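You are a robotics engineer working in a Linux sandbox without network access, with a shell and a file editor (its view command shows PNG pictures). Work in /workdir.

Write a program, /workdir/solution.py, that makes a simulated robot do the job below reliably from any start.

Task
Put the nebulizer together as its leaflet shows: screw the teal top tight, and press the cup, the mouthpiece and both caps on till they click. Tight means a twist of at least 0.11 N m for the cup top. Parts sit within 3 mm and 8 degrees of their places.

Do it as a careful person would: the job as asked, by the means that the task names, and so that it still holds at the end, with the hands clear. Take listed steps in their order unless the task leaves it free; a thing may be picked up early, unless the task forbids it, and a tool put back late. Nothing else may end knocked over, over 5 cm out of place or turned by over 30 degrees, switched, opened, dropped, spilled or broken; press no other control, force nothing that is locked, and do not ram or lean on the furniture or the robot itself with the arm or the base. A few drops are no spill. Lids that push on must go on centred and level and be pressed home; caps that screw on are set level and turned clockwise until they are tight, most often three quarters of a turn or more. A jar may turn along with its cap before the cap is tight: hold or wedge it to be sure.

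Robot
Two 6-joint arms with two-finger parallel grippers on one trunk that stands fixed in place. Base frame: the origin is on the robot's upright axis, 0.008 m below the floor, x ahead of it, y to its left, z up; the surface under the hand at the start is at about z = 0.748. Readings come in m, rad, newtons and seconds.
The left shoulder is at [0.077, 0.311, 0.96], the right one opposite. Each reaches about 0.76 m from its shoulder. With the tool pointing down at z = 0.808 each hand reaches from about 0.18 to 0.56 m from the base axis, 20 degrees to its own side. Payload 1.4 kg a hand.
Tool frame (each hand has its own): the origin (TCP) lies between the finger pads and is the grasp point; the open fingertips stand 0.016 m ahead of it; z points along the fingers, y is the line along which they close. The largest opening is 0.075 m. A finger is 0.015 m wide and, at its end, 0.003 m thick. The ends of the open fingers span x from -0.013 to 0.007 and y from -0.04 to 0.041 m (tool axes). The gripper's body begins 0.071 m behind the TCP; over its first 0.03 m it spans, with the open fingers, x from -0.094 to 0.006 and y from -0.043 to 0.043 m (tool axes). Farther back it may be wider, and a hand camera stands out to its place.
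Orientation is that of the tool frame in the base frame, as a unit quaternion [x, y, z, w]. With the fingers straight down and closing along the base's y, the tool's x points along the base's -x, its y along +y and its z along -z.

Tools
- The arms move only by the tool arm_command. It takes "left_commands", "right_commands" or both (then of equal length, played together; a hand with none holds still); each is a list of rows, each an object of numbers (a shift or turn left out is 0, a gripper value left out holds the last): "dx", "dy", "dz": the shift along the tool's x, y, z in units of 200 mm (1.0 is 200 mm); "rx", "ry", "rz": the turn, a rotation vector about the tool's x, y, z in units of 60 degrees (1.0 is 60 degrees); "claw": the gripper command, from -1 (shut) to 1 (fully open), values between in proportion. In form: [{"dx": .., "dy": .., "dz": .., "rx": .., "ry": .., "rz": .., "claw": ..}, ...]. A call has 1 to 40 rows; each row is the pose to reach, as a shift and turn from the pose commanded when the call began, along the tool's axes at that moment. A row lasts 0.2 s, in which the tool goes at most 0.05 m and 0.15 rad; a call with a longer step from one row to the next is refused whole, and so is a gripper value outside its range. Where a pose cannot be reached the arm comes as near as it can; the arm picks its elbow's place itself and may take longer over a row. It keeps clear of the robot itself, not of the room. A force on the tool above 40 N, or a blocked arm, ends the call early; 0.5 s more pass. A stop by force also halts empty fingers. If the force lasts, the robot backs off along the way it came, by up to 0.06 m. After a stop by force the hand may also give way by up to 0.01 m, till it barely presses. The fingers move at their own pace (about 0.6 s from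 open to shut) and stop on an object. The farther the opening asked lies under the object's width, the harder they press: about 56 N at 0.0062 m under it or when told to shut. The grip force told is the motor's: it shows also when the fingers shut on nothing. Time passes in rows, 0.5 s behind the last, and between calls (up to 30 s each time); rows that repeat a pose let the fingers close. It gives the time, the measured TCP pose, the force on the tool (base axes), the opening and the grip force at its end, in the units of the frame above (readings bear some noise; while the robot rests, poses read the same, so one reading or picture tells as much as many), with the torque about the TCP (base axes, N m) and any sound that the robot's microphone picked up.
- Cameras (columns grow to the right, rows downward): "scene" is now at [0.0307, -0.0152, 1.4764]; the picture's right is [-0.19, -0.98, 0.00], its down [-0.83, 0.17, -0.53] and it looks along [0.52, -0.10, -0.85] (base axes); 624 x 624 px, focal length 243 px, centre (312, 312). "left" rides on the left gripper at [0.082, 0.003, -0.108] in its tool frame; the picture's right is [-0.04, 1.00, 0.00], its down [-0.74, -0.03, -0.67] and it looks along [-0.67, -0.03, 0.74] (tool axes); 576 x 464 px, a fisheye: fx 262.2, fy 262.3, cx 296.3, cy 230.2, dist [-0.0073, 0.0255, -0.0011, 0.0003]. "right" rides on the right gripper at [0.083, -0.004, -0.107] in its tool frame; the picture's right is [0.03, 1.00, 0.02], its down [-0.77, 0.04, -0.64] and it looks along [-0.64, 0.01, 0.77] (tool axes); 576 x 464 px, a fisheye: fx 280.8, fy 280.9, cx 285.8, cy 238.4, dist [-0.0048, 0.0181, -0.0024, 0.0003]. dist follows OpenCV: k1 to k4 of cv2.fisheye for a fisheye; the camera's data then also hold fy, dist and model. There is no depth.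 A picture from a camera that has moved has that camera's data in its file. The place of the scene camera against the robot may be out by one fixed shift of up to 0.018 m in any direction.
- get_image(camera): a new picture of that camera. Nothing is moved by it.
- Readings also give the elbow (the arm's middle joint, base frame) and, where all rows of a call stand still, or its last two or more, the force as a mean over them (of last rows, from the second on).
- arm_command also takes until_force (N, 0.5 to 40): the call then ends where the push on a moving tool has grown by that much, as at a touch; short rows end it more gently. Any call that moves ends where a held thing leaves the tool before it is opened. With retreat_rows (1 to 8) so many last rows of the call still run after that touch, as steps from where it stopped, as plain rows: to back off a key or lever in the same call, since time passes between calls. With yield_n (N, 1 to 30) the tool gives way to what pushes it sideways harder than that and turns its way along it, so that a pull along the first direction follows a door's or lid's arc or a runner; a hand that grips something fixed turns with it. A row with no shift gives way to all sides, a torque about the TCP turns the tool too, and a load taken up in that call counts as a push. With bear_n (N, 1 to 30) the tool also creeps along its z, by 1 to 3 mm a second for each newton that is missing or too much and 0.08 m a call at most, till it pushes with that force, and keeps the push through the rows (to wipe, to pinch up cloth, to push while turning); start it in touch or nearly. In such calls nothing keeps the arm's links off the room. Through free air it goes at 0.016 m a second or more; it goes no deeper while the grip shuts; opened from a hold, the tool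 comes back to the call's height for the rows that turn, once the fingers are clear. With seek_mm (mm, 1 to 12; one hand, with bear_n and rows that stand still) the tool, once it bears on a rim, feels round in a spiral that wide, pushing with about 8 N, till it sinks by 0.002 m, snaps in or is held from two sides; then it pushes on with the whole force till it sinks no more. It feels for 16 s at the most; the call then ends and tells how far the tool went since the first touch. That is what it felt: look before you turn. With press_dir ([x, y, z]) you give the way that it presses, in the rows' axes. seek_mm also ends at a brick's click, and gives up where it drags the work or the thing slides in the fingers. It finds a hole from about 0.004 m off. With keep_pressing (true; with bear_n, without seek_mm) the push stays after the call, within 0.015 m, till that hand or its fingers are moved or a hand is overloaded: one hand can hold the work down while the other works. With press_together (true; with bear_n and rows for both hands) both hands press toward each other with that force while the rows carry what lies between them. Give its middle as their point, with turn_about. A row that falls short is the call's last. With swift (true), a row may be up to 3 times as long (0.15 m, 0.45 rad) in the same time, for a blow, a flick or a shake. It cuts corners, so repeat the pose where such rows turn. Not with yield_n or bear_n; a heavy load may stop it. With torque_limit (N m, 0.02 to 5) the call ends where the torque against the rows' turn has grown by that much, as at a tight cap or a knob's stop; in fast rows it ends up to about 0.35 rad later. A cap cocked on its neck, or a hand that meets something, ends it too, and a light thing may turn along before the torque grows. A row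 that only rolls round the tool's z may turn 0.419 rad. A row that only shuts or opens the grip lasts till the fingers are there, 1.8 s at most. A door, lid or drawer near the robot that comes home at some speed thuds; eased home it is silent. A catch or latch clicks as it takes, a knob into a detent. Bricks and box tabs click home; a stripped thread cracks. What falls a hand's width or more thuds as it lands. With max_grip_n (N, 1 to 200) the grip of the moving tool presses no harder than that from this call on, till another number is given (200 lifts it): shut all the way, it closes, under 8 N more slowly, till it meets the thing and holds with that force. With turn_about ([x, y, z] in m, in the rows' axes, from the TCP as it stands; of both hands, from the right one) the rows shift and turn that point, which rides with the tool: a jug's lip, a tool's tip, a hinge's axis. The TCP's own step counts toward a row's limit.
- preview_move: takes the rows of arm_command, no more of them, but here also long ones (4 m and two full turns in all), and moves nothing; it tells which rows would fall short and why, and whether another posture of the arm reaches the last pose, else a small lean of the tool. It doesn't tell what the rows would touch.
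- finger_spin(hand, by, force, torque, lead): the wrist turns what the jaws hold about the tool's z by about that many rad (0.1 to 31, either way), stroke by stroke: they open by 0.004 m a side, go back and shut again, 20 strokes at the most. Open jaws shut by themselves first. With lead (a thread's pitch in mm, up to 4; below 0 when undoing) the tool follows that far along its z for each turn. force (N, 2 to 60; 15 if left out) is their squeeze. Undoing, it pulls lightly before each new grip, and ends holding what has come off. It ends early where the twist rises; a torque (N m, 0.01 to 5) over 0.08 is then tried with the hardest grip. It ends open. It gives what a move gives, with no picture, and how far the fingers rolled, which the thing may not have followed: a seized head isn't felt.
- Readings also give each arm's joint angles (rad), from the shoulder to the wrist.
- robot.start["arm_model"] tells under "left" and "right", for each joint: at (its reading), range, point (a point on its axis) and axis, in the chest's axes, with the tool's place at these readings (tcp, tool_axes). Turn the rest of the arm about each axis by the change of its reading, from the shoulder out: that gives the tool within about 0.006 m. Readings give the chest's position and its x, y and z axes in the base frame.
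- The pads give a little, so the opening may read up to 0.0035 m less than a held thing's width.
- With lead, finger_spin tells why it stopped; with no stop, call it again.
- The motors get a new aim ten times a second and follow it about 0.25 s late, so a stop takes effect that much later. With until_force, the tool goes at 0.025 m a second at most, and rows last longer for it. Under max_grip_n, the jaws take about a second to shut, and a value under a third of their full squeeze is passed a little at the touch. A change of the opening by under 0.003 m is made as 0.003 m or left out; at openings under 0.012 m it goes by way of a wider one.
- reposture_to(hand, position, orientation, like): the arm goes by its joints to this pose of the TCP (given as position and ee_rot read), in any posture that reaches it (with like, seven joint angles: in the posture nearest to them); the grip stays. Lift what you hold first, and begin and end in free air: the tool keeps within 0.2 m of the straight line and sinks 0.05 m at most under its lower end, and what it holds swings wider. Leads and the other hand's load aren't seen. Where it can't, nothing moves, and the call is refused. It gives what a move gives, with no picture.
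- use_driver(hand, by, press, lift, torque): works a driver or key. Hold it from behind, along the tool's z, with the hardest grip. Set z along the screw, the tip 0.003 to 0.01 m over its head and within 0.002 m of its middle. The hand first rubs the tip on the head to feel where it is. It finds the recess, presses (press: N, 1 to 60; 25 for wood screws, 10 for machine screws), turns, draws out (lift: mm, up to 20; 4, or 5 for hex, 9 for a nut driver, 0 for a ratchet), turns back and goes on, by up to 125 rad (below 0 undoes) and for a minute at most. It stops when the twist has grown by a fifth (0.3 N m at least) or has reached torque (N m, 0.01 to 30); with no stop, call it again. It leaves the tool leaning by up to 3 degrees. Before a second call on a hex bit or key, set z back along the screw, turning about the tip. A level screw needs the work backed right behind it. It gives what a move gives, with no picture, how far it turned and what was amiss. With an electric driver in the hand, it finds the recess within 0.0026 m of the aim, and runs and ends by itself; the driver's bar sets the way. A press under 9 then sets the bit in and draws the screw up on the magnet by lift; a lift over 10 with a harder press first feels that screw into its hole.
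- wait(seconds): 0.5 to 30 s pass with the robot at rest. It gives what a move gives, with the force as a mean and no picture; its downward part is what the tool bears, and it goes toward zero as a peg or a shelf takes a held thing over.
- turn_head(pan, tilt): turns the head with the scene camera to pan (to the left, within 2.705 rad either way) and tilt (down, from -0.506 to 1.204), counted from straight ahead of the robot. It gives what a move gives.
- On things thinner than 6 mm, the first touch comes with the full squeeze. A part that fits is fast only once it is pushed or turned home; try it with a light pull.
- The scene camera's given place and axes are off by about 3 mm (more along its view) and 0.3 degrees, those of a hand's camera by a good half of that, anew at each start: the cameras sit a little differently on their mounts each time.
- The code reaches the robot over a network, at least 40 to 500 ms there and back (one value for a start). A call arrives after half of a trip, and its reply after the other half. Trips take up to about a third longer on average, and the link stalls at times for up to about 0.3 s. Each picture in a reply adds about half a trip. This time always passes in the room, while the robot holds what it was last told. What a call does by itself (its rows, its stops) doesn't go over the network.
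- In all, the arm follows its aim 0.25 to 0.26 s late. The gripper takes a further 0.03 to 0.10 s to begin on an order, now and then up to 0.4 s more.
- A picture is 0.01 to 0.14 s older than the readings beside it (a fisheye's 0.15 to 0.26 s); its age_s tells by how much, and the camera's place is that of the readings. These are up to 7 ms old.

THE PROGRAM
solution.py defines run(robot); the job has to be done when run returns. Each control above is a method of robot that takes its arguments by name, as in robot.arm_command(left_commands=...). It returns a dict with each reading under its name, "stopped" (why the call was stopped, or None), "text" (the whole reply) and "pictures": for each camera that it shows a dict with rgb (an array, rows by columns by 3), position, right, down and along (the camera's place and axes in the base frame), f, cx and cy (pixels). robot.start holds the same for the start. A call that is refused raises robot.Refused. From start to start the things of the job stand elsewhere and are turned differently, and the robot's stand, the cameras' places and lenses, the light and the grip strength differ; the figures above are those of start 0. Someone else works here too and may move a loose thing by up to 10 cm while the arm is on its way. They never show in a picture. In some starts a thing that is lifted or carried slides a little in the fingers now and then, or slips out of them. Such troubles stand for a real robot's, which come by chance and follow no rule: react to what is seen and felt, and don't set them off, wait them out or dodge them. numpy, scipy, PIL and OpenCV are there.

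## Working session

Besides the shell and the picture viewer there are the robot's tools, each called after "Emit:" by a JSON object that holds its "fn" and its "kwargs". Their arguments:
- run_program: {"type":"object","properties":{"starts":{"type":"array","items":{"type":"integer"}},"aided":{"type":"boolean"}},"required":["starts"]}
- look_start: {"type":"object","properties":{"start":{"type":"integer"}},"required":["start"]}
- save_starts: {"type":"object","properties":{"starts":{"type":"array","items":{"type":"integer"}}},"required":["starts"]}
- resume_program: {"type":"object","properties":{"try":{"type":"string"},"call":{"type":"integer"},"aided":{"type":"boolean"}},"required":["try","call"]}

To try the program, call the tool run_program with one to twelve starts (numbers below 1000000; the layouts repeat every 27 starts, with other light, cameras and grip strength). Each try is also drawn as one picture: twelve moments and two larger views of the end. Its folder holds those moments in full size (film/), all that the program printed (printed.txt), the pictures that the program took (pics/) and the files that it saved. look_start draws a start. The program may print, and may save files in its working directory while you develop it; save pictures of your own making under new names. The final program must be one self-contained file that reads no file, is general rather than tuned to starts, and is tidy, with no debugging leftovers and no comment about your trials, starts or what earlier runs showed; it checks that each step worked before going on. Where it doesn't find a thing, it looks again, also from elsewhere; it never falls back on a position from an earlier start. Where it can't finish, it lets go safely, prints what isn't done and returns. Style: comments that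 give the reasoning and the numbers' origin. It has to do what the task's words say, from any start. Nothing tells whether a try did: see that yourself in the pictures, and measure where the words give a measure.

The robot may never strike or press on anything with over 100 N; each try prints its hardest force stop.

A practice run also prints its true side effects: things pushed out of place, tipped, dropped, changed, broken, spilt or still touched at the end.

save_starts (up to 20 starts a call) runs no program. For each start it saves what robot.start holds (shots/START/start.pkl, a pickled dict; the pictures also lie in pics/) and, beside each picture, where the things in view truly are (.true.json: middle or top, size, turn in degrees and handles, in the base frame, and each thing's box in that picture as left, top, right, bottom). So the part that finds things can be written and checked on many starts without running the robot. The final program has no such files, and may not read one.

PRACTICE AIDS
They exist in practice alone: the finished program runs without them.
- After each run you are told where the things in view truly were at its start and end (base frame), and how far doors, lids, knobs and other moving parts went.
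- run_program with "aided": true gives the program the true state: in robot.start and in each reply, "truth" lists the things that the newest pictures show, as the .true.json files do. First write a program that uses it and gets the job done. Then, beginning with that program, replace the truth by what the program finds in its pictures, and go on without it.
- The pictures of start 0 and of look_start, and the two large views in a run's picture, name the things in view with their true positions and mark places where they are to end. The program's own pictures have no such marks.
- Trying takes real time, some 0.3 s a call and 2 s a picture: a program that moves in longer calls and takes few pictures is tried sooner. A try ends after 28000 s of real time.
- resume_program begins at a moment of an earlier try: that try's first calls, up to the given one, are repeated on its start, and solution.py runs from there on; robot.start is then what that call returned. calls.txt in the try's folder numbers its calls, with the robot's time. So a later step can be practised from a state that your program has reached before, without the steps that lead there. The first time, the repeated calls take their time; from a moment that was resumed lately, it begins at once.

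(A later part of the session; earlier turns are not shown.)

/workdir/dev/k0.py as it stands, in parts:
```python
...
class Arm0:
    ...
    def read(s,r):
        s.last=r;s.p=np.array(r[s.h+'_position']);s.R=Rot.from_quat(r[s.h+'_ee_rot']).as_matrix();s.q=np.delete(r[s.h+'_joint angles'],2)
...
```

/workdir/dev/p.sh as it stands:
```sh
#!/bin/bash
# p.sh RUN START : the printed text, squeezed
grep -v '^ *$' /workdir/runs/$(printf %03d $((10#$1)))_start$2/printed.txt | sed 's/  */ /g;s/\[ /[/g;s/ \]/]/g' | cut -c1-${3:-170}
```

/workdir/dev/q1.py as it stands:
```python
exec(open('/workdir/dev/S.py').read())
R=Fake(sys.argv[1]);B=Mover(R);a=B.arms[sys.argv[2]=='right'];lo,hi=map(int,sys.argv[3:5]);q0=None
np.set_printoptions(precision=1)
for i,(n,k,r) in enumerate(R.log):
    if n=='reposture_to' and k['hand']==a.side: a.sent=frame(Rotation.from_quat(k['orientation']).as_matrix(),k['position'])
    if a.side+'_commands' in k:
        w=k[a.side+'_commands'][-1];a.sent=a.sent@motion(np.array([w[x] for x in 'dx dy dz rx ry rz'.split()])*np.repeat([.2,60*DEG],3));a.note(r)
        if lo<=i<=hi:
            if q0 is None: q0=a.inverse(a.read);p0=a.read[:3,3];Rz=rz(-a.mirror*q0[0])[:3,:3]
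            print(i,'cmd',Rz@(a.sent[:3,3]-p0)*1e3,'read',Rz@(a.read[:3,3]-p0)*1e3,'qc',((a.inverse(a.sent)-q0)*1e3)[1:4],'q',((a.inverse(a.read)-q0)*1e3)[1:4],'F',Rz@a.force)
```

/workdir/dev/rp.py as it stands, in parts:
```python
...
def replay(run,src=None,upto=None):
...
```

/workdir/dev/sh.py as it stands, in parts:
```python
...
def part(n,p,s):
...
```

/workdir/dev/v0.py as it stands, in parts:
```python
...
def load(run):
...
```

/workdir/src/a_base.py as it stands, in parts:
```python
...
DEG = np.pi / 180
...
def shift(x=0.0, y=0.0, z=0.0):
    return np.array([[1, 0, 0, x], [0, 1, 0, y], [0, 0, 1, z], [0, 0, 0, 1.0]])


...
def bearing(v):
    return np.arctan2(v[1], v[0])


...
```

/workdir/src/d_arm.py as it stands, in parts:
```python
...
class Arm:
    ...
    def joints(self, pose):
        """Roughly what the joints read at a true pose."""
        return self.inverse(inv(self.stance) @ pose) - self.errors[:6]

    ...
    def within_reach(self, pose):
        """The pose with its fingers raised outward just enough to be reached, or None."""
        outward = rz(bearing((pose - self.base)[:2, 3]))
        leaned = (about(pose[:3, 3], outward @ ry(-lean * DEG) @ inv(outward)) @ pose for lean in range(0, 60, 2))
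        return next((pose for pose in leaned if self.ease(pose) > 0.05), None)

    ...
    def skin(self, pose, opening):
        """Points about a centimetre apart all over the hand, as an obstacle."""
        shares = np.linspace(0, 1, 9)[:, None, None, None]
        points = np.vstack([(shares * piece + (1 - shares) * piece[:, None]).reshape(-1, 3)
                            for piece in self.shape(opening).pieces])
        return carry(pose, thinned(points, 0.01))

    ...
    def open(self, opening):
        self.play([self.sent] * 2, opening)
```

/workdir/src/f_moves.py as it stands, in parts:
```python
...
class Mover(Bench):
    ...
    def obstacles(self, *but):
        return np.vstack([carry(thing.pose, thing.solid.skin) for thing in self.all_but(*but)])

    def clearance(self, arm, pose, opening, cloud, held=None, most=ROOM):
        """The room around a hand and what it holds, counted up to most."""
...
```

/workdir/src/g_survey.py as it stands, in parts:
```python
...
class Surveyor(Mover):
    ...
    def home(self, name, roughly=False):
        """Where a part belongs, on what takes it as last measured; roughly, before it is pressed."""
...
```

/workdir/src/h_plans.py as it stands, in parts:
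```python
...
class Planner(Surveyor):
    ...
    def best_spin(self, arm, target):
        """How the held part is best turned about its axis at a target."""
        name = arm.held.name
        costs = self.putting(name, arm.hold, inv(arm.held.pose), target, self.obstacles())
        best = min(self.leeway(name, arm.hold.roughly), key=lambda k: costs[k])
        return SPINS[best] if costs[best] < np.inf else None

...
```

```bash
cd /workdir; cat src/z_run.py dev/tail.py dev/mk.sh dev/ed.py dev/rp.py
```

```text
# ---------------------------------------------------------------------- the job

ATTEMPTS = 9        # for each step
AWKWARD = 11.0      # a hold's cost from which it may pay to lay the part down in between


class Job(Fitter):
    """The leaflet's steps, each checked, and taken up again after trouble."""

    def __init__(self, robot):
        super().__init__(robot)
        self.fast = set()           # the parts that have clicked or are screwed tight
        self.done = set()
        self.last_seen = dict.fromkeys(KINDS, np.array([0.45, 0.0]))    # at first, the middle of the reach
        self.tried = Counter()

    def resync(self, arm):
        if not arm.in_step:
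            before = arm.read  #DEV
            arm.reposture(arm.read)
            dbg('resync', twist(inv(before) @ arm.read) * np.repeat([1e3, 1 / DEG], 3))

    def find(self, name):
        """Make sure where a part is; it may turn out to be in its place."""
        if self.doubtful(name):
            self.locate(name, self.things[name].middle[:2] if name in self.things else self.last_seen[name])
            part = self.things[name]
            aside, above, turn = self.offset(part, part.pose)
            if aside < 3 * MM and -0.012 < above < (KINDS[name].bind + 3) * MM and turn < 7 * DEG:
                self.mount(part, part.pose)
            else:
                self.fast.discard(name)
        return self.things[name]

    def fetch(self, part):
        """Take a part so that it can go home, and return the arm; or else lay it down handier."""
        hold = self.plan_home(part.name, part.pose)
        dbg('==', part.name, hold and (hold.arm.side, round(hold.pitch / DEG), round(float(hold.pinch[2, 3] * 1e3)), round(float(hold.cost), 1)))
        if hold is None or (hold.cost > AWKWARD and not self.tried["detour"]):
            self.tried["detour"] += 1
            cost, first, between = self.plan_detour(part.name)
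            dbg('detour', cost)
            if cost < (hold.cost if hold else np.inf):
                self.pick(first, part)
                return self.set_down(first.arm, [between] + self.lay_bys(part.name, first.arm))
        if hold is None:
            raise Missing(f"the {part.name} cannot be taken as it seems to lie")
        self.pick(hold, part)
        return hold.arm

    def bring(self, arm):
        """Put the held part in its place. True if the same hold will do to finish the step."""
        part, roughly = arm.held, arm.hold.roughly
        spin = self.best_spin(arm, self.home(part.name, roughly))
        self.tried["insert"] += 1
        if spin is None or self.tried["insert"] % 4 == 0:
            self.set_down(arm, self.lay_bys(part.name, arm))
            return False
        self.insert(arm, spin)
        if roughly and "snap" not in arm.heard:
            self.let_go(arm)
            self.measure(arm, part, watched=True)
            if KINDS[part.name].spout:
                part.fix()
                part.evidence = SURE
            return False
        return True

    def make_fast(self, arm, part):
        if part.name == "cup top":
            return self.screw(arm, part)
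        self.tried["press"] += 1
        if not self.press(arm, part):
            # The next attempt grips it anew; every second one also lifts it off.
            if self.tried["press"] % 2 == 0:
                part.fix()
            raise Trouble(f"the {part.name} has not clicked")

    def advance(self, name):
        """One attempt at a step, from whatever state the last one left."""
        arm = next((arm for arm in self.arms if arm.held), None)
        part = arm.held if arm else self.find(name)
        watched = not self.mounted(name)
        if watched:
            arm = arm or self.fetch(part)
            if not (arm and self.bring(arm)):
                return
        if name not in self.fast and (KINDS[name].bind or name == "cup top"):
            if not arm:
                hold = self.plan(name, part.pose, self.home(name))
                if hold is None:
                    raise Missing(f"the {name} cannot be reached")
                arm, hold.arm.heard = hold.arm, ""
                self.take_hold(hold, part, KINDS[name].squeeze)
            self.make_fast(arm, part)
            self.fast.add(name)
        if arm:
            self.let_go(arm)
            self.resync(arm)
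            if self.measure(arm, part, watched and name != "cup top") < GONE:
                raise Missing(f"the {name} has not stayed in its place")
        self.done.add(name)

    def get_clear(self):
        """Let go of what is not carried, draw the hands away and bring them into step."""
        for arm in self.arms:
            part, arm.held = arm.held, None
            if part:
                self.last_seen[part.name] = arm.pose[:2, 3]
                with suppress(Stopped):
                    arm.grip(KINDS[part.name].squeeze)
                arm.held = part if arm.opening > 0.4 * arm.hold.width else None
            if arm.hold and not arm.held:
                self.let_go(arm)
            elif self.clearance(arm, arm.pose, arm.opening, self.obstacles(), arm.held) < ROOM:
                self.withdraw(arm)
            self.resync(arm)

    def step(self, name):
        """Work at a step until it is done or the attempts are used up."""
        self.tried.clear()
        troubled = False
        for _ in range(ATTEMPTS):
            try:
                if troubled:
                    self.get_clear()
                    self.loosen(0.005)
                    self.find_compressor(min(self.arms, key=lambda arm: (bool(arm.held), abs(arm.pose[1, 3]))), 1)
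                    troubled = False
                self.advance(name)
            except (Trouble, self.robot.Refused) as why:
                print(f"{name}: {why}")
                dbg('TROUBLE', _tb.extract_tb(why.__traceback__)[-2].name)
                troubled = True
                if isinstance(why, Missing) and name in self.things:
                    self.things[name].fix()
                    self.things[name].evidence = 0.0
            if name in self.done:
                return
        raise Trouble(f"the {name} could not be fitted")

    def inspect(self):
        """A last look at the whole: a part that should show and does not is to do again."""
        views = self.overview(self.arms[1], self.compressor.pose[:2, 3], 0.15, (-25, 15))
        fitted = [thing for thing in self.all_but() if self.mounted(thing.name)]
        self.align(views, [])
        for part in fitted[1:]:
            shown = np.mean([Outline(view, part, fitted).share for view in views])
            dbg('inspect', part.name, shown, self.evidence(part, views), tru(part.name, self))
            if shown > 0.4 and self.evidence(self.fitted(part.name, part.pose, views, AT_REST), views) < GONE / 2:
                self.last_seen[part.name] = self.things.pop(part.name).middle[:2]
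                self.done.discard(part.name)

    def assemble(self):
        self.survey()
        for _ in range(3):
            for name in KINDS:
                if name not in self.done:
                    self.step(name)
            self.inspect()
            if len(self.done) == len(KINDS):
                return

    def stand_back(self):
        self.get_clear()
        for arm in self.arms:
            if arm.held:
                self.set_down(arm, self.lay_bys(arm.held.name, arm))
        for arm in self.arms:
            self.park(arm)


def run(robot):
    job = Job(robot)
    for stage in (job.assemble, job.stand_back):
        try:
            stage()
        except (Trouble, robot.Refused) as why:
            print(f"Stopped: {why}")
    left = [name for name in KINDS if name not in job.done]
    print("Not done: " + ", ".join(left) if left else "The nebulizer is assembled.")


# ---- development only
import pickle as _pk, time as _tm, traceback as _tb
class _Log:
    def __init__(s,r): s.r=r;s.start=r.start;s.Refused=r.Refused;s.log=[('start',{},r.start)];s.truth={t['name']:t for t in r.start.get('truth',[])}
    def __getattr__(s,n):
        def f(**k):
            try: r=getattr(s.r,n)(**k)
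            except s.r.Refused as e: s.log.append((n,k,{'refused':str(e)}));print('REFUSED',n,e);raise
            s.log.append((n,k,r));s.truth.update({t['name']:t for t in r.get('truth',[])})
            ex=[l for l in r['text'].split('\n') if l and not l.startswith(('left_','right_','chest','head','t:')) and 'joints allow' not in l]
            if n!='get_image' and (ex or r['stopped']): print(f'   !{len(s.log)-1}',r['stopped'],ex)
            return r
        return f
_run=run
def run(robot):
    global LOG
    np.set_printoptions(precision=2,suppress=True,linewidth=200);LOG=_Log(robot);t=_tm.process_time()
    try: _run(LOG)
    except Exception: print(_tb.format_exc())
    finally:
        _pk.dump(LOG.log,open('log.pkl','wb'));print('END calls',len(LOG.log),'pics',sum(l[0]=='get_image' for l in LOG.log),'cpu',round(_tm.process_time()-t));print(' '*2500)
def dbg(*a): print(f'[{len(LOG.log)-1}]',*[round(x,2) if isinstance(x,float) else x for x in a])
def tru(name,B):
    t=LOG.truth.get(name);c=LOG.truth.get('nebulizer compressor')
    if not t: return ''
    p=carry(inv(shift(*c['centre'][:2],c['foot_top_z'][0])@rz(c['yaw']*DEG)),np.array(t['centre']))*1e3/B.scale
    return 'T %.1f %.1f %.1f t%.0f y%.0f'%(*(p[:2]-KINDS[name].socket),p[2]-KINDS[name].height/2,t['tilt'],wrap((t['yaw']-c['yaw'])*DEG)/DEG)
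def own(t,B):
    k=KINDS[t.name];P=inv(B.compressor.pose)@t.pose;p=carry(P,np.array([0,-21*bool(k.spout),k.height/2])*B.scale*MM)*1e3/B.scale
    return 'E %.1f %.1f %.1f t%.0f y%.0f'%(*(p[:2]-k.socket),p[2]-k.height/2,angle_between(P[:3,2],UP)/DEG,bearing(P[:2,0])/DEG)
def draw(views,things,others,on,n=380):
    for v in views:
        c=v.project(on.middle[None])[0];half=(on.solid.radius+.022)/norm(on.middle-v.link.pose[:3,3])*v.focal[0];k=-n/2/half
        M=np.array([[k,0,n/2-k*c[0]],[0,k,n/2-k*c[1]]]);im=cv2.warpAffine(v.rgb,M,(n,n),flags=cv2.INTER_CUBIC)
        for l in outlines([v],things,others):
            for x,y in l.pixels@M[:,:2].T+M[:,2]:
                if 0<x<n-1 and 0<y<n-1: im[int(y):int(y)+2,int(x):int(x)+2]=(255,0,0) if l.thing is on else (255,255,0)
        draw.k=getattr(draw,'k',0)+1;cv2.putText(im,f'{draw.k} [{len(LOG.log)-1}]',(3,14),0,.5,(0,255,0),1);cv2.imwrite('d%03d.jpg'%draw.k,im[...,::-1])
#!/bin/bash
# build a development solution.py: sources + optional experiment + logging tail
cd /workdir; cat src/[a-z]_*.py ${1:+dev/$1} dev/tail.py > solution.py; python -c "import ast;ast.parse(open('solution.py').read())"; wc -l solution.py
def ed(f,*pairs):
    f='/workdir/src/'+f if not f.startswith('/') else f
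    s=open(f).read()
    for a,b in zip(pairs[::2],pairs[1::2]):
        assert s.count(a)==1,(s.count(a),a)
        s=s.replace(a,b)
    open(f,'w').write(s)
def cut(f,a,b,new):
    """replace from marker a up to (not including) marker b (None: end of file)"""
    f='/workdir/src/'+f if not f.startswith('/') else f
    s=open(f).read();assert s.count(a)==1,(s.count(a),a);i=s.index(a);j=len(s) if b is None else s.index(b,i+1)
    open(f,'w').write(s[:i]+new+s[j:])
# offline replay of a run with its own source: rp.py RUN [source]; leaves the frames of the last exception in FR
import sys,pickle,traceback,os,io,contextlib
class End(BaseException): pass
class Replay:
    class Refused(Exception): pass
    def __init__(s,run,upto=None): s.log=pickle.load(open(f'/workdir/runs/{run}/log.pkl','rb'));s.start=s.log[0][2];s.i=0;s.upto=upto or len(s.log)-1
    def __getattr__(s,n):
        def f(**k):
            s.i+=1
            if s.i>s.upto: raise End()
            m,kk,r=s.log[s.i]
            if m!=n: print('DIVERGED',s.i,m,n,file=sys.stderr);raise End()
            if 'refused' in r: raise s.Refused(r['refused'])
            return r
        return f
def replay(run,src=None,upto=None):
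    import types
    M=types.ModuleType('sol');sys.modules['sol']=M;G=M.__dict__
    src=src or f'/workdir/runs/{run}/solution.py'
    exec(compile(open(src).read(),src,'exec'),G)
    G['np'].set_printoptions(precision=2,suppress=True,linewidth=200)
    G['LOG']=G['_Log'](Replay(run,upto));G['_draw']=G['draw'];G['draw']=lambda *a,**k:None;FR={}
    try:
        with contextlib.redirect_stdout(io.StringIO()): G['_run'](G['LOG'])
    except BaseException as e:
        print('ended at',G['LOG'].r.i,repr(e));tb=e.__traceback__
        while tb: FR[tb.tb_frame.f_code.co_name]=dict(tb.tb_frame.f_locals);tb=tb.tb_next
    return G,FR
```

```bash
cd /workdir; dev/p.sh 17 34 200 | grep -v ' find ' | grep -E 'TROUBLE|==|stroke|resync|lowered|inspect|!|Traceback|Stopped|Not done|detour|END|Error|File' | tail -70
```

```text
[39] == air filter ('left', 21, 27, 5.1)
[81] lowered 12 rubs 0 stalled 5.12 [-0.14 -0.39 -0.86] T 1.1 -1.2 61.2 t5 y-67
[87] == filter cap ('left', 21, 22, 3.4)
[130] lowered 11 rubs 0 stalled 1.91 [-0.13 -0.51 -0.86] T 1.3 -0.2 61.3 t1 y173
 !135 None ['heard: snap']
[140] == saline vial ('left', 14, 29, 3.8)
[176] lowered 8 rubs 0 stalled 0.0 [0.18 -0.16 -0.35] T 0.9 0.5 60.4 t2 y129
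[182] == medicine cup ('right', 21, 30, 3.2)
[220] lowered 11 rubs 0 stalled 8.6 [-0.59 -0.26 -1.67] T -0.7 0.4 65.5 t1 y-180
 !225 None ['heard: snap']
[230] == mist baffle ('left', 42, 48, 5.4)
[272] lowered 9 rubs 0 stalled 0.17 [-0.27 -0.13 -1.04] T 0.2 -0.7 86.8 t3 y-5
[278] == cup top ('right', 21, 12, 4.6)
[309] lowered 4 rubs 0 stalled 1.4 [0.13 -0.1 -1.] T -0.8 -0.6 118.3 t1 y-175
[314] stroke -0.04 -49.38 False T [-0.08, 0.03, 0.05] F [1.1 0.8 0.3] w 46.0
[321] stroke 64.58 -114.0 False T [-0.11, 0.03, 0.05] F [-3.3 -2.3 0.3] w 46.0
[328] stroke 64.65 -113.94 False T [-0.17, 0.09, 0.08] F [-3.1 -1.5 -0.1] w 46.0
[335] stroke 64.77 -114.13 False T [-0.28, 0.14, 0.03] F [-0.5 -0.6 0.5] w 46.0
[346] stroke 64.82 -114.27 False T [-0.02, 0.05, 0.0] F [-2.5 -1.2 -0.2] w 45.6
[355] stroke 64.83 -114.03 False T [-0.1, -0.03, 0.06] F [-4.4 -2.6 -0.2] w 46.0
 !363 stopped in row 11 (right hand): the torque grew by the amount asked; the commanded pose is now the measured one ['stopped in row 11 (right hand): the torque grew by the amount asked; the command
[363] stroke 64.77 -37.17 True T [-0.01, -0.03, -0.05] F [-4.6 -1.7 0.5] w 46.4
 !370 stopped in row 3 (right hand): the torque grew by the amount asked; the commanded pose is now the measured one ['stopped in row 3 (right hand): the torque grew by the amount asked; the commanded
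[370] stroke 64.94 -6.43 True T [-0.02, 0.02, -0.15] F [-4.1 -1.8 0.4] w 46.0
[373] resync [0.36 0.56 1.28 -0.09 0.1 -0.07]
[374] == mouthpiece ('right', -63, 9, 5.9)
[392] TROUBLE travel
[398] TROUBLE travel
[404] TROUBLE travel
[431] lowered 21 rubs 0 stalled 8.32 [-0.36 -0.15 -5.12] T 27.2 -189.5 -10.7 t91 y-161
 !432 stopped in row 1 (right hand): the force on the tool passed its limit at 40 N (the readings are from after the stop); the commanded pose is now the measured one ['stops so far: 1, the hardest at
[432] TROUBLE open
 !433 None ['stops so far: 1, the hardest at 40 N']
 !434 None ['stops so far: 1, the hardest at 40 N']
[434] resync [-1.34 0.41 0.43 -0.22 -0.11 0.05]
 !435 None ['stops so far: 1, the hardest at 40 N']
 !437 None ['stops so far: 1, the hardest at 40 N']
 !439 None ['stops so far: 1, the hardest at 40 N']
 !441 None ['stops so far: 1, the hardest at 40 N']
[442] == mouthpiece ('right', -63, 9, 6.3)
 !443 None ['stops so far: 1, the hardest at 40 N']
 !445 None ['stops so far: 1, the hardest at 40 N']
 !446 None ['stops so far: 1, the hardest at 40 N']
 !447 None ['stops so far: 1, the hardest at 40 N']
 !448 None ['stops so far: 1, the hardest at 40 N']
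 !449 None ['stops so far: 1, the hardest at 40 N']
 !451 None ['stops so far: 1, the hardest at 40 N']
 !452 None ['stops so far: 1, the hardest at 40 N']
 !453 None ['stops so far: 1, the hardest at 40 N']
 !454 None ['stops so far: 1, the hardest at 40 N']
 !456 None ['left hand out of reach, approached as far as the arm can: row 25 (row 25: the arm would meet the other arm; short by 0.026 m and 0.052 rad)', 'stops so far: 1, the hardest at 40 N']
[456] TROUBLE travel
 !457 None ['stops so far: 1, the hardest at 40 N']
[457] resync [-0.49 0.32 -0.01 -0.05 -0. -0.1]
 !458 None ['stops so far: 1, the hardest at 40 N']
 !459 None ['left hand out of reach, approached as far as the arm can: row 1 (row 1: the arm would meet the other arm; short by 0.004 m and 0.035 rad)', 'stops so far: 1, the hardest at 40 N']
[459] TROUBLE travel
 !460 None ['stops so far: 1, the hardest at 40 N']
[460] resync [0.08 -0.1 0.07 -0.05 -0. -0.1]
 !461 None ['stops so far: 1, the hardest at 40 N']
 !462 None ['left hand out of reach, approached as far as the arm can: row 2 (row 2: the arm would meet the other arm; short by 0.01 m and 0.105 rad)', 'stops so far: 1, the hardest at 40 N']
[462] TROUBLE travel
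[463] TROUBLE call
[464] TROUBLE call
Stopped: the mouthpiece could not be fitted
Stopped: it found no way there; nothing moved
Not done: mouthpiece, valve cap
END calls 466 pics 135 cpu 110
```

```bash
cd /workdir; dev/p.sh 17 34 260 | sed -n '/^\[373\]/,$p' | grep -v "None \['stops so far"; for s in 44 27 15; do echo "=== $s"; dev/p.sh 17 $s 150 | grep -v ' find ' | grep -E 'TROUBLE|==|stroke|resync|lowered|inspect|!|Traceback|Stopped|Not done|detour|END|Error|File|^[a-z ]*:' ; done
```

```text
[373] resync [0.36 0.56 1.28 -0.09 0.1 -0.07]
[374] ms [0.48 0.78] [0.8 -0.4 -0.] [-0.2 0. -0.4 -0.1 -0.1 0.] E -0.7 0.3 110.5 t1 y105 T -0.8 -0.6 110.2 t0 y-115
[374] == mouthpiece ('right', -63, 9, 5.9)
[376] ms [0.44 0.53] [-0.1 -5.4 0.5] [-1. -0.1 0.1 0.1 0.3 -0.3] E 196.2 5.5 -7.2 t90 y5 T 190.0 5.5 -7.7 t90 y-10
[386] ms [0.39 0.64] [-0. -1.1 0.2] [-0. -0. -0.1 0.2 0.6 0.1] E 196.2 5.5 -7.3 t89 y22 T 190.0 5.5 -7.7 t90 y-10
[387] grip 26.4 27.54 54.0
[389] ms [0.38 0.35] [-1.9 1.1 3.9] [-0.1 0.1 -0.5 -0.6 0. 1.1] E 197.2 3.1 23.9 t87 y71 T 191.2 -0.9 25.8 t88 y97
[392] ms [0.39 0.36] [0.1 -0.1 0.2] [0. -0. 0. -0. 0. 0.] E 197.2 3.2 23.7 t87 y70 T 191.2 -0.9 25.8 t88 y97
mouthpiece: the right hand has no free way
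[392] TROUBLE travel
[398] ms [0.39 0.73] [-0.6 0.4 1.8] [0.1 -0. 0.2 0.1 0. 0.1] E 191.4 0.1 26.2 t87 y81 T 191.5 -0.8 25.9 t88 y98
mouthpiece: the right hand has no free way
[398] TROUBLE travel
[404] ms [0.39 0.73] [0.3 -0. 1.6] [-0. -0. -0.2 0. -0.2 -0.5] E 191.7 -1.0 25.6 t88 y65 T 191.5 -0.8 25.9 t88 y98
mouthpiece: the right hand has no free way
[404] TROUBLE travel
[410] ms [0.36 0.63] [0.3 1. 0.4] [0. 0. 0. 0.3 0.1 0.7] E 26.0 -193.4 22.7 t90 y-20 T 25.9 -191.4 21.8 t91 y-136
[431] lowered 21 rubs 0 stalled 8.32 [-0.36 -0.15 -5.12] T 27.2 -189.5 -10.7 t91 y-161
 !432 stopped in row 1 (right hand): the force on the tool passed its limit at 40 N (the readings are from after the stop); the commanded pose is now the measured one ['stops so far: 1, the hardest at 40 N', 'stopped in row 1 (right hand): the force on the too
mouthpiece: the right hand was stopped: stopped in row 1 (right hand): the force on the tool passed its limit at 40 N (the readings are from after the stop); the commanded pose is now the measured one
[432] TROUBLE open
[434] resync [-1.34 0.41 0.43 -0.22 -0.11 0.05]
[442] find mouthpiece 0.36 [330.72 -101.17 761.92] 0.0
[442] == mouthpiece ('right', -63, 9, 6.3)
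[444] ms [0.36 0.67] [-0.7 -0.9 0.7] [-0.4 0.4 -0. -0.1 -0.2 -0.2] E 27.4 -190.7 -10.7 t90 y-2 T 27.2 -189.5 -11.8 t90 y-7
[450] ms [0.27 0.44] [1.1 1. -0.2] [-0.8 0.8 -0.1 0.2 0.5 -0.7] E 26.5 -191.4 -10.8 t89 y13 T 27.2 -189.5 -11.8 t90 y-7
[453] grip 26.4 27.5 54.2
[455] ms [0.36 0.67] [0.4 -0.2 -0.] [0. 0.1 -0.2 -0.4 0.1 0.1] E 30.6 -198.2 30.0 t89 y45 T 31.4 -196.3 29.0 t89 y99
 !456 None ['left hand out of reach, approached as far as the arm can: row 25 (row 25: the arm would meet the other arm; short by 0.026 m and 0.052 rad)', 'stops so far: 1, the hardest at 40 N']
mouthpiece: the left hand was stopped: out of reach
[456] TROUBLE travel
[457] resync [-0.49 0.32 -0.01 -0.05 -0. -0.1]
 !459 None ['left hand out of reach, approached as far as the arm can: row 1 (row 1: the arm would meet the other arm; short by 0.004 m and 0.035 rad)', 'stops so far: 1, the hardest at 40 N']
mouthpiece: the left hand was stopped: out of reach
[459] TROUBLE travel
[460] resync [0.08 -0.1 0.07 -0.05 -0. -0.1]
 !462 None ['left hand out of reach, approached as far as the arm can: row 2 (row 2: the arm would meet the other arm; short by 0.01 m and 0.105 rad)', 'stops so far: 1, the hardest at 40 N']
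mouthpiece: the left hand was stopped: out of reach
[462] TROUBLE travel
REFUSED reposture_to it found no way there; nothing moved
mouthpiece: it found no way there; nothing moved
[463] TROUBLE call
REFUSED reposture_to it found no way there; nothing moved
mouthpiece: it found no way there; nothing moved
[464] TROUBLE call
Stopped: the mouthpiece could not be fitted
REFUSED reposture_to it found no way there; nothing moved
Stopped: it found no way there; nothing moved
Not done: mouthpiece, valve cap
END calls 466 pics 135 cpu 110
=== 44
[39] == air filter ('left', 35, 30, 5.5)
[73] lowered 9 rubs 0 stalled 0.14 [0.08 0.12 -0.74] T -0.9 -0.5 60.7 t2 y20
[79] == filter cap ('left', 28, 22, 3.8)
[128] lowered 12 rubs 0 stalled 0.66 [-0.9 0.41 -1.19] T 0.0 -0.3 62.4 t0 y97
 !132 None ['heard: snap']
[137] == saline vial ('left', 21, 32, 3.9)
[176] lowered 12 rubs 0 stalled 5.54 [-0.01 -0.4 -1.39] T -0.1 0.9 60.8 t2 y136
[182] == medicine cup ('right', 21, 37, 3.1)
[221] lowered 11 rubs 0 stalled 8.02 [-0.75 0.05 -2.06] T -0.4 0.2 66.1 t1 y39
 !226 None ['heard: snap']
[231] == mist baffle ('left', 42, 47, 5.1)
[267] lowered 10 rubs 0 stalled 0.32 [-0.26 0.25 -1.] T -0.4 0.2 87.9 t3 y-135
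[273] == cup top ('right', 21, 44, 4.6)
[305] lowered 6 rubs 0 stalled 0.78 [0.71 0.35 -0.5] T -0.4 0.2 117.9 t0 y94
[310] stroke -0.01 -49.33 False T [0.02, -0.04, 0.03] F [-2.8 -2.9 -3.6] w 21.6
[317] stroke 65.07 -114.19 False T [-0.14, 0.1, 0.08] F [-3.3 -1.2 0.1] w 21.2
[324] stroke 64.74 -114.37 False T [0.0, -0.06, 0.05] F [-3.2 -2.4 0.3] w 21.4
[331] stroke 64.95 -114.4 False T [-0.09, -0.04, 0.03] F [-4. -2. -0.2] w 21.4
[339] stroke 64.92 -114.18 False T [-0.12, -0.02, 0.07] F [-4.7 -1.7 -0.6] w 21.6
[345] stroke 64.88 -114.03 False T [-0.16, -0.05, 0.04] F [-2.5 -1.5 0.9] w 21.6
[352] stroke 64.89 -114.09 False T [0.0, 0.0, 0.03] F [-1. -1.1 -0.5] w 21.2
[359] stroke 65.07 -114.21 False T [0.07, -0.13, 0.13] F [-3.7 -2.2 0.4] w 21.2
 !365 stopped in row 3 (right hand): the torque grew by the amount asked; the commanded pose is now the measured one ['stopped in row 3 (right hand): 
[365] stroke 64.78 -8.03 True T [-0.01, 0.15, -0.1] F [2.2 0.7 0.1] w 21.4
 !371 stopped in row 3 (right hand): the torque grew by the amount asked; the commanded pose is now the measured one ['stopped in row 3 (right hand): 
[371] stroke 65.19 -2.66 True T [0.0, 0.13, -0.13] F [-4.2 -2.3 -0.9] w 21.2
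[374] resync [-0.52 0.18 -0.88 -0. -0. 0.]
[375] == mouthpiece ('right', 28, 45, 5.0)
[416] lowered 9 rubs 0 stalled 9.62 [-0.74 0.43 -9.3] T -0.7 -21.6 147.4 t1 y0
 !422 None ['heard: snap']
[427] == valve cap ('right', 28, 15, 4.7)
[457] lowered 6 rubs 0 stalled 2.72 [-0.11 -0.71 -1.16] T -0.4 0.2 181.2 t1 y-99
 !462 None ['heard: snap']
[472] inspect air filter 0.0 0.0 T -0.8 -0.5 60.6 t0 y20
[472] inspect filter cap 0.66 0.39 T 0.1 -0.4 60.4 t0 y97
[472] inspect saline vial 0.6 0.35 T 0.1 -0.0 60.7 t0 y136
[472] inspect medicine cup 0.24 0.37 T -0.4 0.2 65.2 t0 y39
[472] inspect mist baffle 0.0 0.0 T -0.4 0.2 87.0 t0 y-135
[472] inspect cup top 0.4 0.49 T -0.4 0.2 111.3 t0 y-42
[472] inspect mouthpiece 0.55 0.35 T 0.1 -20.5 138.1 t0 y1
[472] inspect valve cap 0.83 0.61 T -0.4 0.2 180.3 t0 y-99
END calls 474 pics 149 cpu 92
=== 27
[39] == air filter ('left', 35, 27, 5.7)
[73] lowered 8 rubs 0 stalled 2.06 [-0.47 -0.71 -1.22] T -2.3 -1.2 62.2 t2 y178
[79] == filter cap ('left', 35, 24, 3.9)
[127] lowered 15 rubs 1 stalled 2.91 [-0.3 0.19 -1.17] T -0.4 -0.4 61.3 t1 y154
 !132 None ['heard: snap']
[137] == saline vial ('left', 21, 29, 4.2)
[183] lowered 14 rubs 0 stalled 4.14 [-0.56 0.06 -0.53] T 0.1 -0.6 60.8 t0 y92
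[189] == medicine cup ('right', -56, 34, 5.7)
[238] lowered 8 rubs 0 stalled 2.02 [-0.48 -0.33 -1.27] T -1.2 -0.5 66.2 t1 y49
 !258 None ['heard: snap']
[262] == mist baffle ('left', 42, 44, 5.6)
[306] lowered 9 rubs 0 stalled 0.0 [-1.02 0.36 -0.12] T -0.6 0.9 87.1 t2 y-167
[312] == cup top ('right', 21, 12, 4.7)
[346] lowered 3 rubs 0 stalled 0.0 [0.71 -0.08 -1.34] T 0.2 -1.1 118.7 t1 y-69
[351] stroke 0.03 -69.61 False T [0.06, 0.01, 0.05] F [4.1 2.9 2.9] w 44.8
[358] stroke 75.13 -144.47 False T [-0.18, 0.16, 0.05] F [-3.8 -1.4 0.3] w 44.0
[366] stroke 74.94 -144.39 False T [0.17, -0.16, 0.06] F [-0.1 0.1 0.9] w 44.4
[373] stroke 74.8 -144.32 False T [0.03, -0.07, 0.05] F [-6.6 -3.7 0.3] w 44.4
 !379 stopped in row 34 (right hand): the torque grew by the amount asked; the commanded pose is now the measured one ['stopped in row 34 (right hand)
[379] stroke 74.81 -130.16 True T [0.06, -0.02, -0.09] F [0.3 -0.8 -0.3] w 44.4
 !386 stopped in row 3 (right hand): the torque grew by the amount asked; the commanded pose is now the measured one ['stopped in row 3 (right hand): 
[386] stroke 75.24 -2.9 True T [-0.05, 0.13, -0.12] F [-2.6 -1.4 -1.5] w 44.0
[389] resync [-0.16 0.26 0.8 -0.08 -0.08 0.01]
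[390] == mouthpiece ('right', 28, 39, 5.2)
[436] lowered 9 rubs 0 stalled 8.47 [-0.42 -0.04 -7.28] T -0.9 -21.9 145.4 t1 y0
 !442 None ['heard: snap']
[447] == valve cap ('right', 28, 14, 5.4)
[489] lowered 8 rubs 0 stalled 4.02 [-1.07 -0.01 -1.44] T -1.6 0.5 180.4 t1 y-120
 !494 None ['heard: snap']
[504] inspect air filter 0.0 0.0 T -1.0 -1.8 60.0 t0 y178
[504] inspect filter cap 0.56 0.46 T 0.0 -1.4 60.2 t0 y154
[504] inspect saline vial 0.52 0.25 T 0.1 -0.6 60.8 t0 y92
[504] inspect medicine cup 0.19 0.32 T -0.2 -0.1 64.1 t0 y49
[504] inspect mist baffle 0.0 0.0 T -0.2 -0.1 86.0 t0 y-167
[504] inspect cup top 0.37 0.48 T -0.2 -0.1 110.3 t0 y15
[504] inspect mouthpiece 0.56 0.41 T -1.3 -20.9 138.0 t1 y0
[504] inspect valve cap 0.6 0.52 T -1.2 -0.5 179.4 t1 y-120
END calls 506 pics 148 cpu 98
=== 15
[39] == air filter ('left', 21, 27, 5.7)
air filter: the air filter is not to be made out in the fingers
[76] TROUBLE insert
[111] lowered 11 rubs 0 stalled 9.73 [-0.49 0.17 -2.25] T 1.0 -2.1 62.7 t4 y-133
[117] == filter cap ('left', 28, 22, 3.7)
[165] lowered 13 rubs 0 stalled 0.0 [-0.88 0.4 -1.33] T 0.5 -0.8 61.7 t1 y-163
 !170 None ['heard: snap']
[175] == saline vial ('left', 21, 32, 3.9)
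[223] lowered 13 rubs 1 stalled 8.45 [-0.87 -0.18 -1.39] T -0.1 0.1 61.4 t2 y30
[229] == medicine cup ('right', 42, 31, 3.8)
[281] lowered 16 rubs 0 stalled 8.32 [-0.95 -0.45 -1.39] T -0.8 -0.2 66.2 t2 y-69
medicine cup: the medicine cup has not gone into its place
[283] TROUBLE bring
[312] lowered 9 rubs 0 stalled 1.65 [-0.42 -1.3 -0.94] T -0.3 -1.4 66.2 t0 y-69
 !317 None ['heard: snap']
[322] == mist baffle ('left', 42, 49, 5.1)
[363] lowered 12 rubs 0 stalled 1.47 [-0.67 -0.25 -0.44] T 0.1 -0.5 86.7 t3 y-9
[369] == cup top ('right', 42, 45, 5.3)
[402] lowered 5 rubs 0 stalled 0.0 [-0.59 0.06 0.75] T -0.3 -1.4 115.9 t0 y48
[407] stroke -0.03 -24.38 False T [-0.03, -0.07, 0.03] F [-3.2 -2.6 -0.9] w 20.1
[415] stroke 44.65 -68.55 False T [-0.06, 0.0, 0.01] F [-3.7 -2. -0.7] w 20.1
[422] stroke 44.58 -68.67 False T [-0.07, 0.04, 0.04] F [-2.9 -2.6 0.1] w 20.5
[429] stroke 44.86 -68.71 False T [-0.22, 0.21, 0.04] F [-2.4 -2.4 0.5] w 20.5
 !435 stopped in row 3 (right hand): the held thing left the tool; the commanded pose is now the measured one ['stopped in row 3 (right hand): the hel
cup top: the right hand was stopped: stopped in row 3 (right hand): the held thing left the tool; the commanded pose is now the measured one
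[435] TROUBLE grip
[438] resync [1.21 1.31 1.29 -0.1 0.21 0.11]
[454] stroke 0.31 -49.58 False T [0.08, -0.1, 0.03] F [-0.1 0.6 -0.1] w 48.7
[461] stroke 40.11 -89.47 False T [0.0, -0.03, 0.05] F [-5.2 2.6 0.8] w 48.7
[468] stroke 40.13 -89.26 False T [0.07, -0.05, 0.05] F [-3.3 2.4 -0.5] w 49.0
[475] stroke 40.0 -89.62 False T [0.01, -0.18, 0.04] F [-4.7 2.1 -0.3] w 48.7
 !482 stopped in row 21 (left hand): the torque grew by the amount asked; the commanded pose is now the measured one ['stopped in row 21 (left hand): 
[482] stroke 40.22 -77.11 True T [0.06, -0.07, -0.11] F [2.4 -1.1 2.5] w 48.4
 !491 stopped in row 4 (left hand): the torque grew by the amount asked; the commanded pose is now the measured one ['stopped in row 4 (left hand): th
[491] stroke 40.49 -8.69 True T [0.09, 0.02, -0.11] F [-1.3 2. -1.1] w 48.4
[494] resync [0.42 0.65 0.96 0. -0. -0.]
[495] == mouthpiece ('right', 49, 47, 5.8)
[542] lowered 8 rubs 0 stalled 9.27 [-0.62 -0.9 -8.94] T -0.9 -21.1 146.8 t1 y-2
 !548 None ['heard: snap']
[553] == valve cap ('right', 49, 17, 5.4)
[595] lowered 9 rubs 0 stalled 8.84 [-0.97 -0.36 -1.65] T -1.0 0.7 181.3 t3 y-137
 !600 None ['heard: snap']
[610] inspect air filter 0.0 0.0 T 0.0 -1.8 60.8 t0 y-132
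[610] inspect filter cap 0.94 0.36 T 0.0 -1.8 60.7 t0 y-162
[610] inspect saline vial 0.59 0.32 T 0.4 -0.8 60.4 t0 y31
[610] inspect medicine cup 0.3 0.35 T -0.4 -0.6 64.2 t0 y-69
[610] inspect mist baffle 0.0 0.0 T -0.4 -0.6 86.7 t0 y-8
[610] inspect cup top 0.36 0.47 T -0.4 -0.6 111.0 t0 y138
[610] inspect mouthpiece 0.35 0.28 T -1.0 -21.2 138.1 t0 y-2
[610] inspect valve cap 0.56 0.46 T -0.1 0.3 179.4 t0 y-138
END calls 612 pics 177 cpu 105
```

View /workdir/runs/017_start34/film.png

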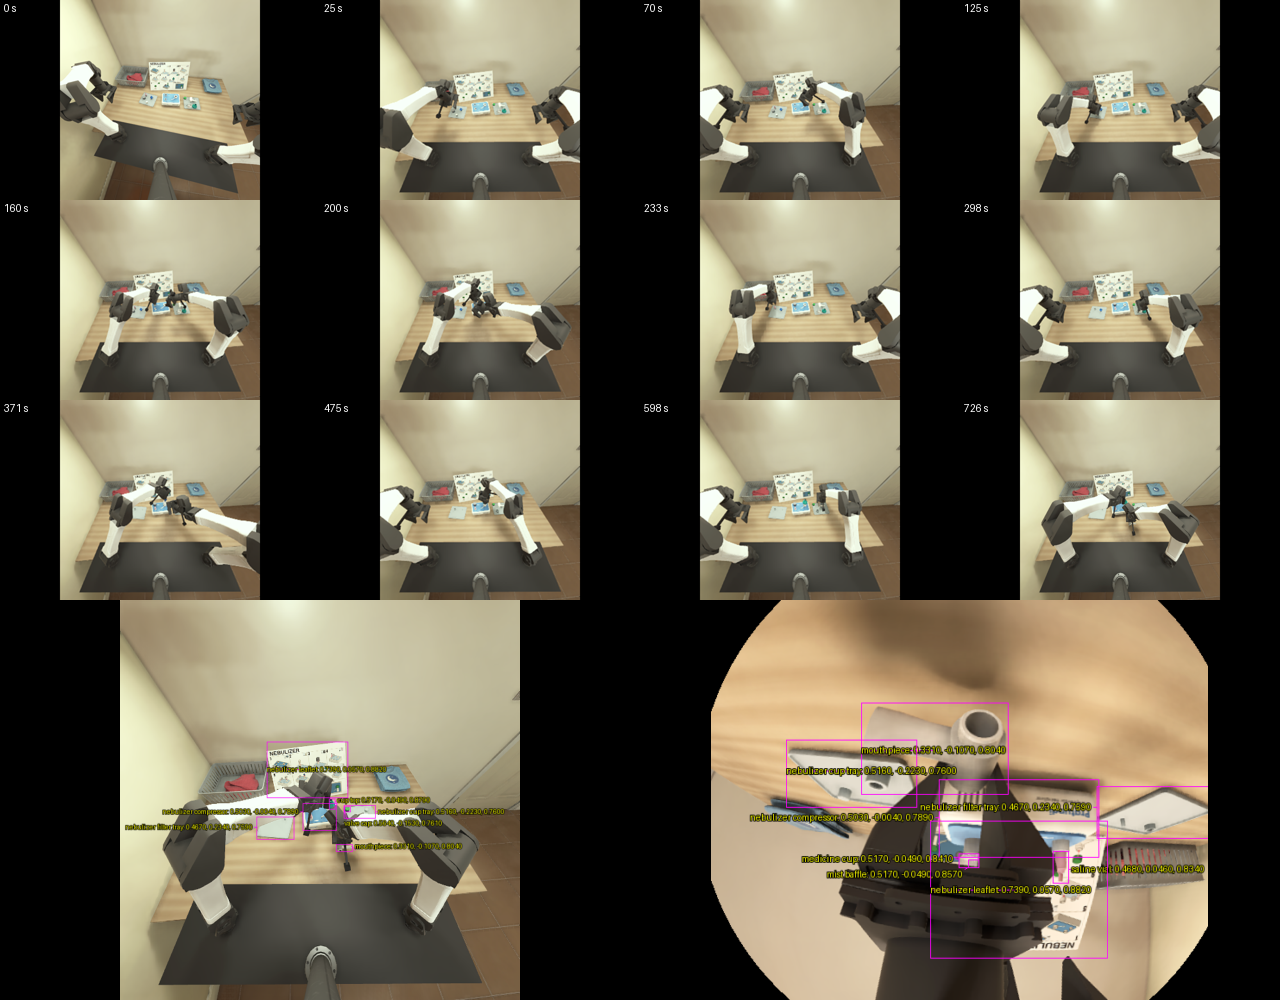

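```bash
cd /workdir/dev; cat > t9.py <<'E'
from rp import *
G,FR=replay('017_start34',upto=392)
print(FR.keys())
import pickle,numpy as np
globals().update({k:v for k,v in G.items() if not k.startswith('__')})
J=FR['step']['self'];arm=J.arms[1];part=arm.held
spin=J.best_spin(arm,J.home(part.name,True))
print('spin',bearing(spin[:2,0])/DEG, 'hold',arm.hold.pitch/DEG,arm.hold.pinch)
goal=shift(z=0.039)@J.home(part.name)@spin@inv(part.pose)
print('start',arm.pose,arm.joints(arm.pose));print('goal',goal,arm.joints(goal))
o=J.arms[0];print('other',o.pose,o.joints(o.pose))
th=J.obstacles();hs=o.skin(o.pose,o.opening)
for h in np.arange(0,.3,.03):
    for nm,e in (('s',arm.pose),('g',goal)):
        p=arm.within_reach(shift(z=h)@e)
        print(nm,round(h,2),p is not None and (arm.joints(p),round(J.clearance(arm,p,arm.opening,th,part)*1e3),round(J.clearance(arm,p,arm.opening,hs,part)*1e3)),end=' ')
    print()
E
time python t9.py; python q1.py 017_start34 right 425 436
```

```text
ended at 393 End()
dict_keys(['replay', 'run', 'assemble', 'step', 'get_clear', 'grip', 'play', 'f'])
425 cmd [-2.8 -0.1 -4.5] read [0. 0. 0.] qc [12.3  1.5 -1. ] q [0. 0. 0.] F [ 0.4 -0.1  0.7]
426 cmd [-3.2 -0.2 -6.5] read [-0.7  0.2 -3. ] qc [18.   3.2 -7.2] q [ 8.7  2.  -7.8] F [0.3 0.1 1.8]
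427 cmd [-3.2 -0.2 -8.5] read [-0.4  0.2 -3.8] qc [ 24.2   4.6 -14.8] q [ 11.7   1.7 -10.3] F [ 0.6 -0.5  0.8]
428 cmd [ -3.2  -0.2 -10.5] read [-0.4  0.3 -3.9] qc [ 30.5   5.8 -22.3] q [ 12.2   1.4 -10.5] F [-0.4  0.   2.5]
429 cmd [ -3.3  -0.4 -12.5] read [-0.4  0.3 -4.1] qc [ 36.7   7.2 -29.5] q [ 12.8   1.6 -11.3] F [-2.6 -0.5  5.9]
430 cmd [ -3.4  -0.7 -14.5] read [-0.3 -0.2 -4.3] qc [ 43.1   8.4 -36.7] q [ 13.5   1.6 -12.7] F [-2.   0.7  7. ]
431 cmd [ -3.4  -0.7 -16.5] read [-0.2 -0.2 -4.3] qc [ 49.4   9.5 -44.2] q [ 13.2   2.5 -14.7] F [-2.6 -1.   9.1]
432 cmd [ -3.4  -0.7 -16.5] read [ 1.  -0.  -6.1] qc [ 49.4   9.5 -44.2] q [ 20.7   1.6 -24. ] F [-2.8  0.5  8.7]
433 cmd [-2.6 -0.6 33.5] read [-3.7  0.2 38.6] qc [-93.9 -40.4 149.1] q [-110.9  -41.4  166.4] F [ 0.1  0.9 -2.3]
435 cmd [ 40.4 -17.7 184. ] read [ 38.3 -17.4 179.5] qc [-319.9 -348.1  449.4] q [-313.9 -342.4  451.7] F [-0.6  1.5 -1.3]Traceback (most recent call last):
  File "/workdir/dev/t9.py", line 7, in <module>
    spin=J.best_spin(arm,J.home(part.name,True))
                                ^^^^^^^^^
AttributeError: 'NoneType' object has no attribute 'name'

real	1m24.387s
user	1m48.189s
sys	0m1.042s
```

```bash
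cd /workdir/dev; cat >> rp.py <<'E'
def current():
    import types,glob
    M=types.ModuleType('sol');sys.modules['sol']=M;G=M.__dict__
    for f in sorted(glob.glob('/workdir/src/[a-z]_*.py'))+['/workdir/dev/tail.py']: exec(compile(open(f).read(),f,'exec'),G)
    G['np'].set_printoptions(precision=2,suppress=True,linewidth=200);G['dbg']=lambda *a:print(*a);G['tru']=lambda *a:''
    return G
def state(run,upto):
    """(G of the current source, FR) at a call of a run; cached"""
    f=f'/tmp/st_{run}_{upto}.pkl'
    if not os.path.exists(f):
        G,FR=replay(run,upto=upto)
        class P(pickle.Pickler):
            def persistent_id(s,o):
                import types
                return 'x' if isinstance(o,(G['_Log'],Replay,types.GeneratorType,types.MethodType,BaseException)) or (isinstance(o,types.FunctionType) and '<' in o.__qualname__) else None
        FR.pop('replay');FR.pop('f',None);FR['truth']=G['LOG'].truth;P(open(f,'wb')).dump(FR)
    G=current()
    class U(pickle.Unpickler):
        def persistent_load(s,p): return None
    return G,U(open(f,'rb')).load()
E
sed -i "s/^G,FR=replay('017_start34',upto=392)/G,FR=state('017_start34',391)/" t9.py; time python t9.py
```

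```text
ended at 392 End()
dict_keys(['run', 'assemble', 'step', 'advance', 'bring', 'insert', 'track', 'measure', 'picture', 'truth'])
spin 0.0 hold -63.0 [[1.   0.   0.   0.  ]
 [0.   1.   0.   0.  ]
 [0.   0.   1.   0.01]
 [0.   0.   0.   1.  ]]
start [[-0.91  0.03  0.42  0.55]
 [ 0.04  1.    0.01 -0.22]
 [-0.42  0.03 -0.91  0.8 ]
 [ 0.    0.    0.    1.  ]] [0.14 0.85 1.36 0.53 1.59 0.19]
goal [[-0.06  0.99 -0.1   0.51]
 [ 0.46  0.12  0.88 -0.05]
 [ 0.89  0.01 -0.46  0.93]
 [ 0.    0.    0.    1.  ]] [0.15 0.97 1.11 1.   0.45 1.67]
other [[-0.43 -0.4   0.81  0.43]
 [-0.18  0.92  0.35 -0.03]
 [-0.88  0.   -0.47  0.99]
 [ 0.    0.    0.    1.  ]] [1.   0.66 1.08 1.04 2.61 1.23]
s 0.0 (array([0.14, 0.85, 1.36, 0.53, 1.59, 0.19]), 18, 18) g 0.0 (array([0.15, 0.97, 1.11, 1.  , 0.45, 1.67]), 18, 17) 
s 0.03 (array([0.14, 0.81, 1.31, 0.62, 1.59, 0.19]), 18, 18) g 0.03 (array([0.15, 0.94, 1.04, 1.09, 0.45, 1.67]), 18, -2) 
s 0.06 (array([0.14, 0.77, 1.24, 0.72, 1.59, 0.19]), 18, 18) g 0.06 (array([0.15, 0.92, 0.96, 1.2 , 0.45, 1.67]), 18, 7) 
s 0.09 (array([0.14, 0.75, 1.16, 0.82, 1.59, 0.19]), 18, 18) g 0.09 (array([0.15, 0.92, 0.84, 1.32, 0.45, 1.67]), 18, 6) 
s 0.12 (array([0.14, 0.75, 1.05, 0.94, 1.59, 0.19]), 18, 18) g 0.12 (array([0.15, 0.95, 0.67, 1.46, 0.45, 1.67]), 18, 2) 
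s 0.15 (array([0.14, 0.76, 0.91, 1.06, 1.59, 0.19]), 18, 18) g 0.15 (array([0.15, 0.89, 0.67, 1.41, 0.42, 1.68]), 18, 7) 
s 0.18 (array([0.14, 0.81, 0.71, 1.22, 1.59, 0.19]), 18, 18) g 0.18 (array([0.15, 0.9 , 0.57, 1.43, 0.39, 1.69]), 18, 18) 
s 0.21 (array([0.14, 0.83, 0.55, 1.32, 1.59, 0.19]), 18, 18) g 0.21 (array([0.14, 0.86, 0.55, 1.37, 0.36, 1.71]), 18, 18) 
s 0.24 (array([0.14, 0.79, 0.51, 1.33, 1.58, 0.19]), 18, 18) g 0.24 (array([0.14, 0.84, 0.52, 1.29, 0.33, 1.75]), 18, 18) 
s 0.27 (array([0.14, 0.67, 0.64, 1.22, 1.58, 0.19]), 18, 18) g 0.27 (array([0.14, 0.81, 0.49, 1.18, 0.3 , 1.81]), 18, 18) 
real	1m22.781s
user	1m46.630s
sys	0m1.247s
```

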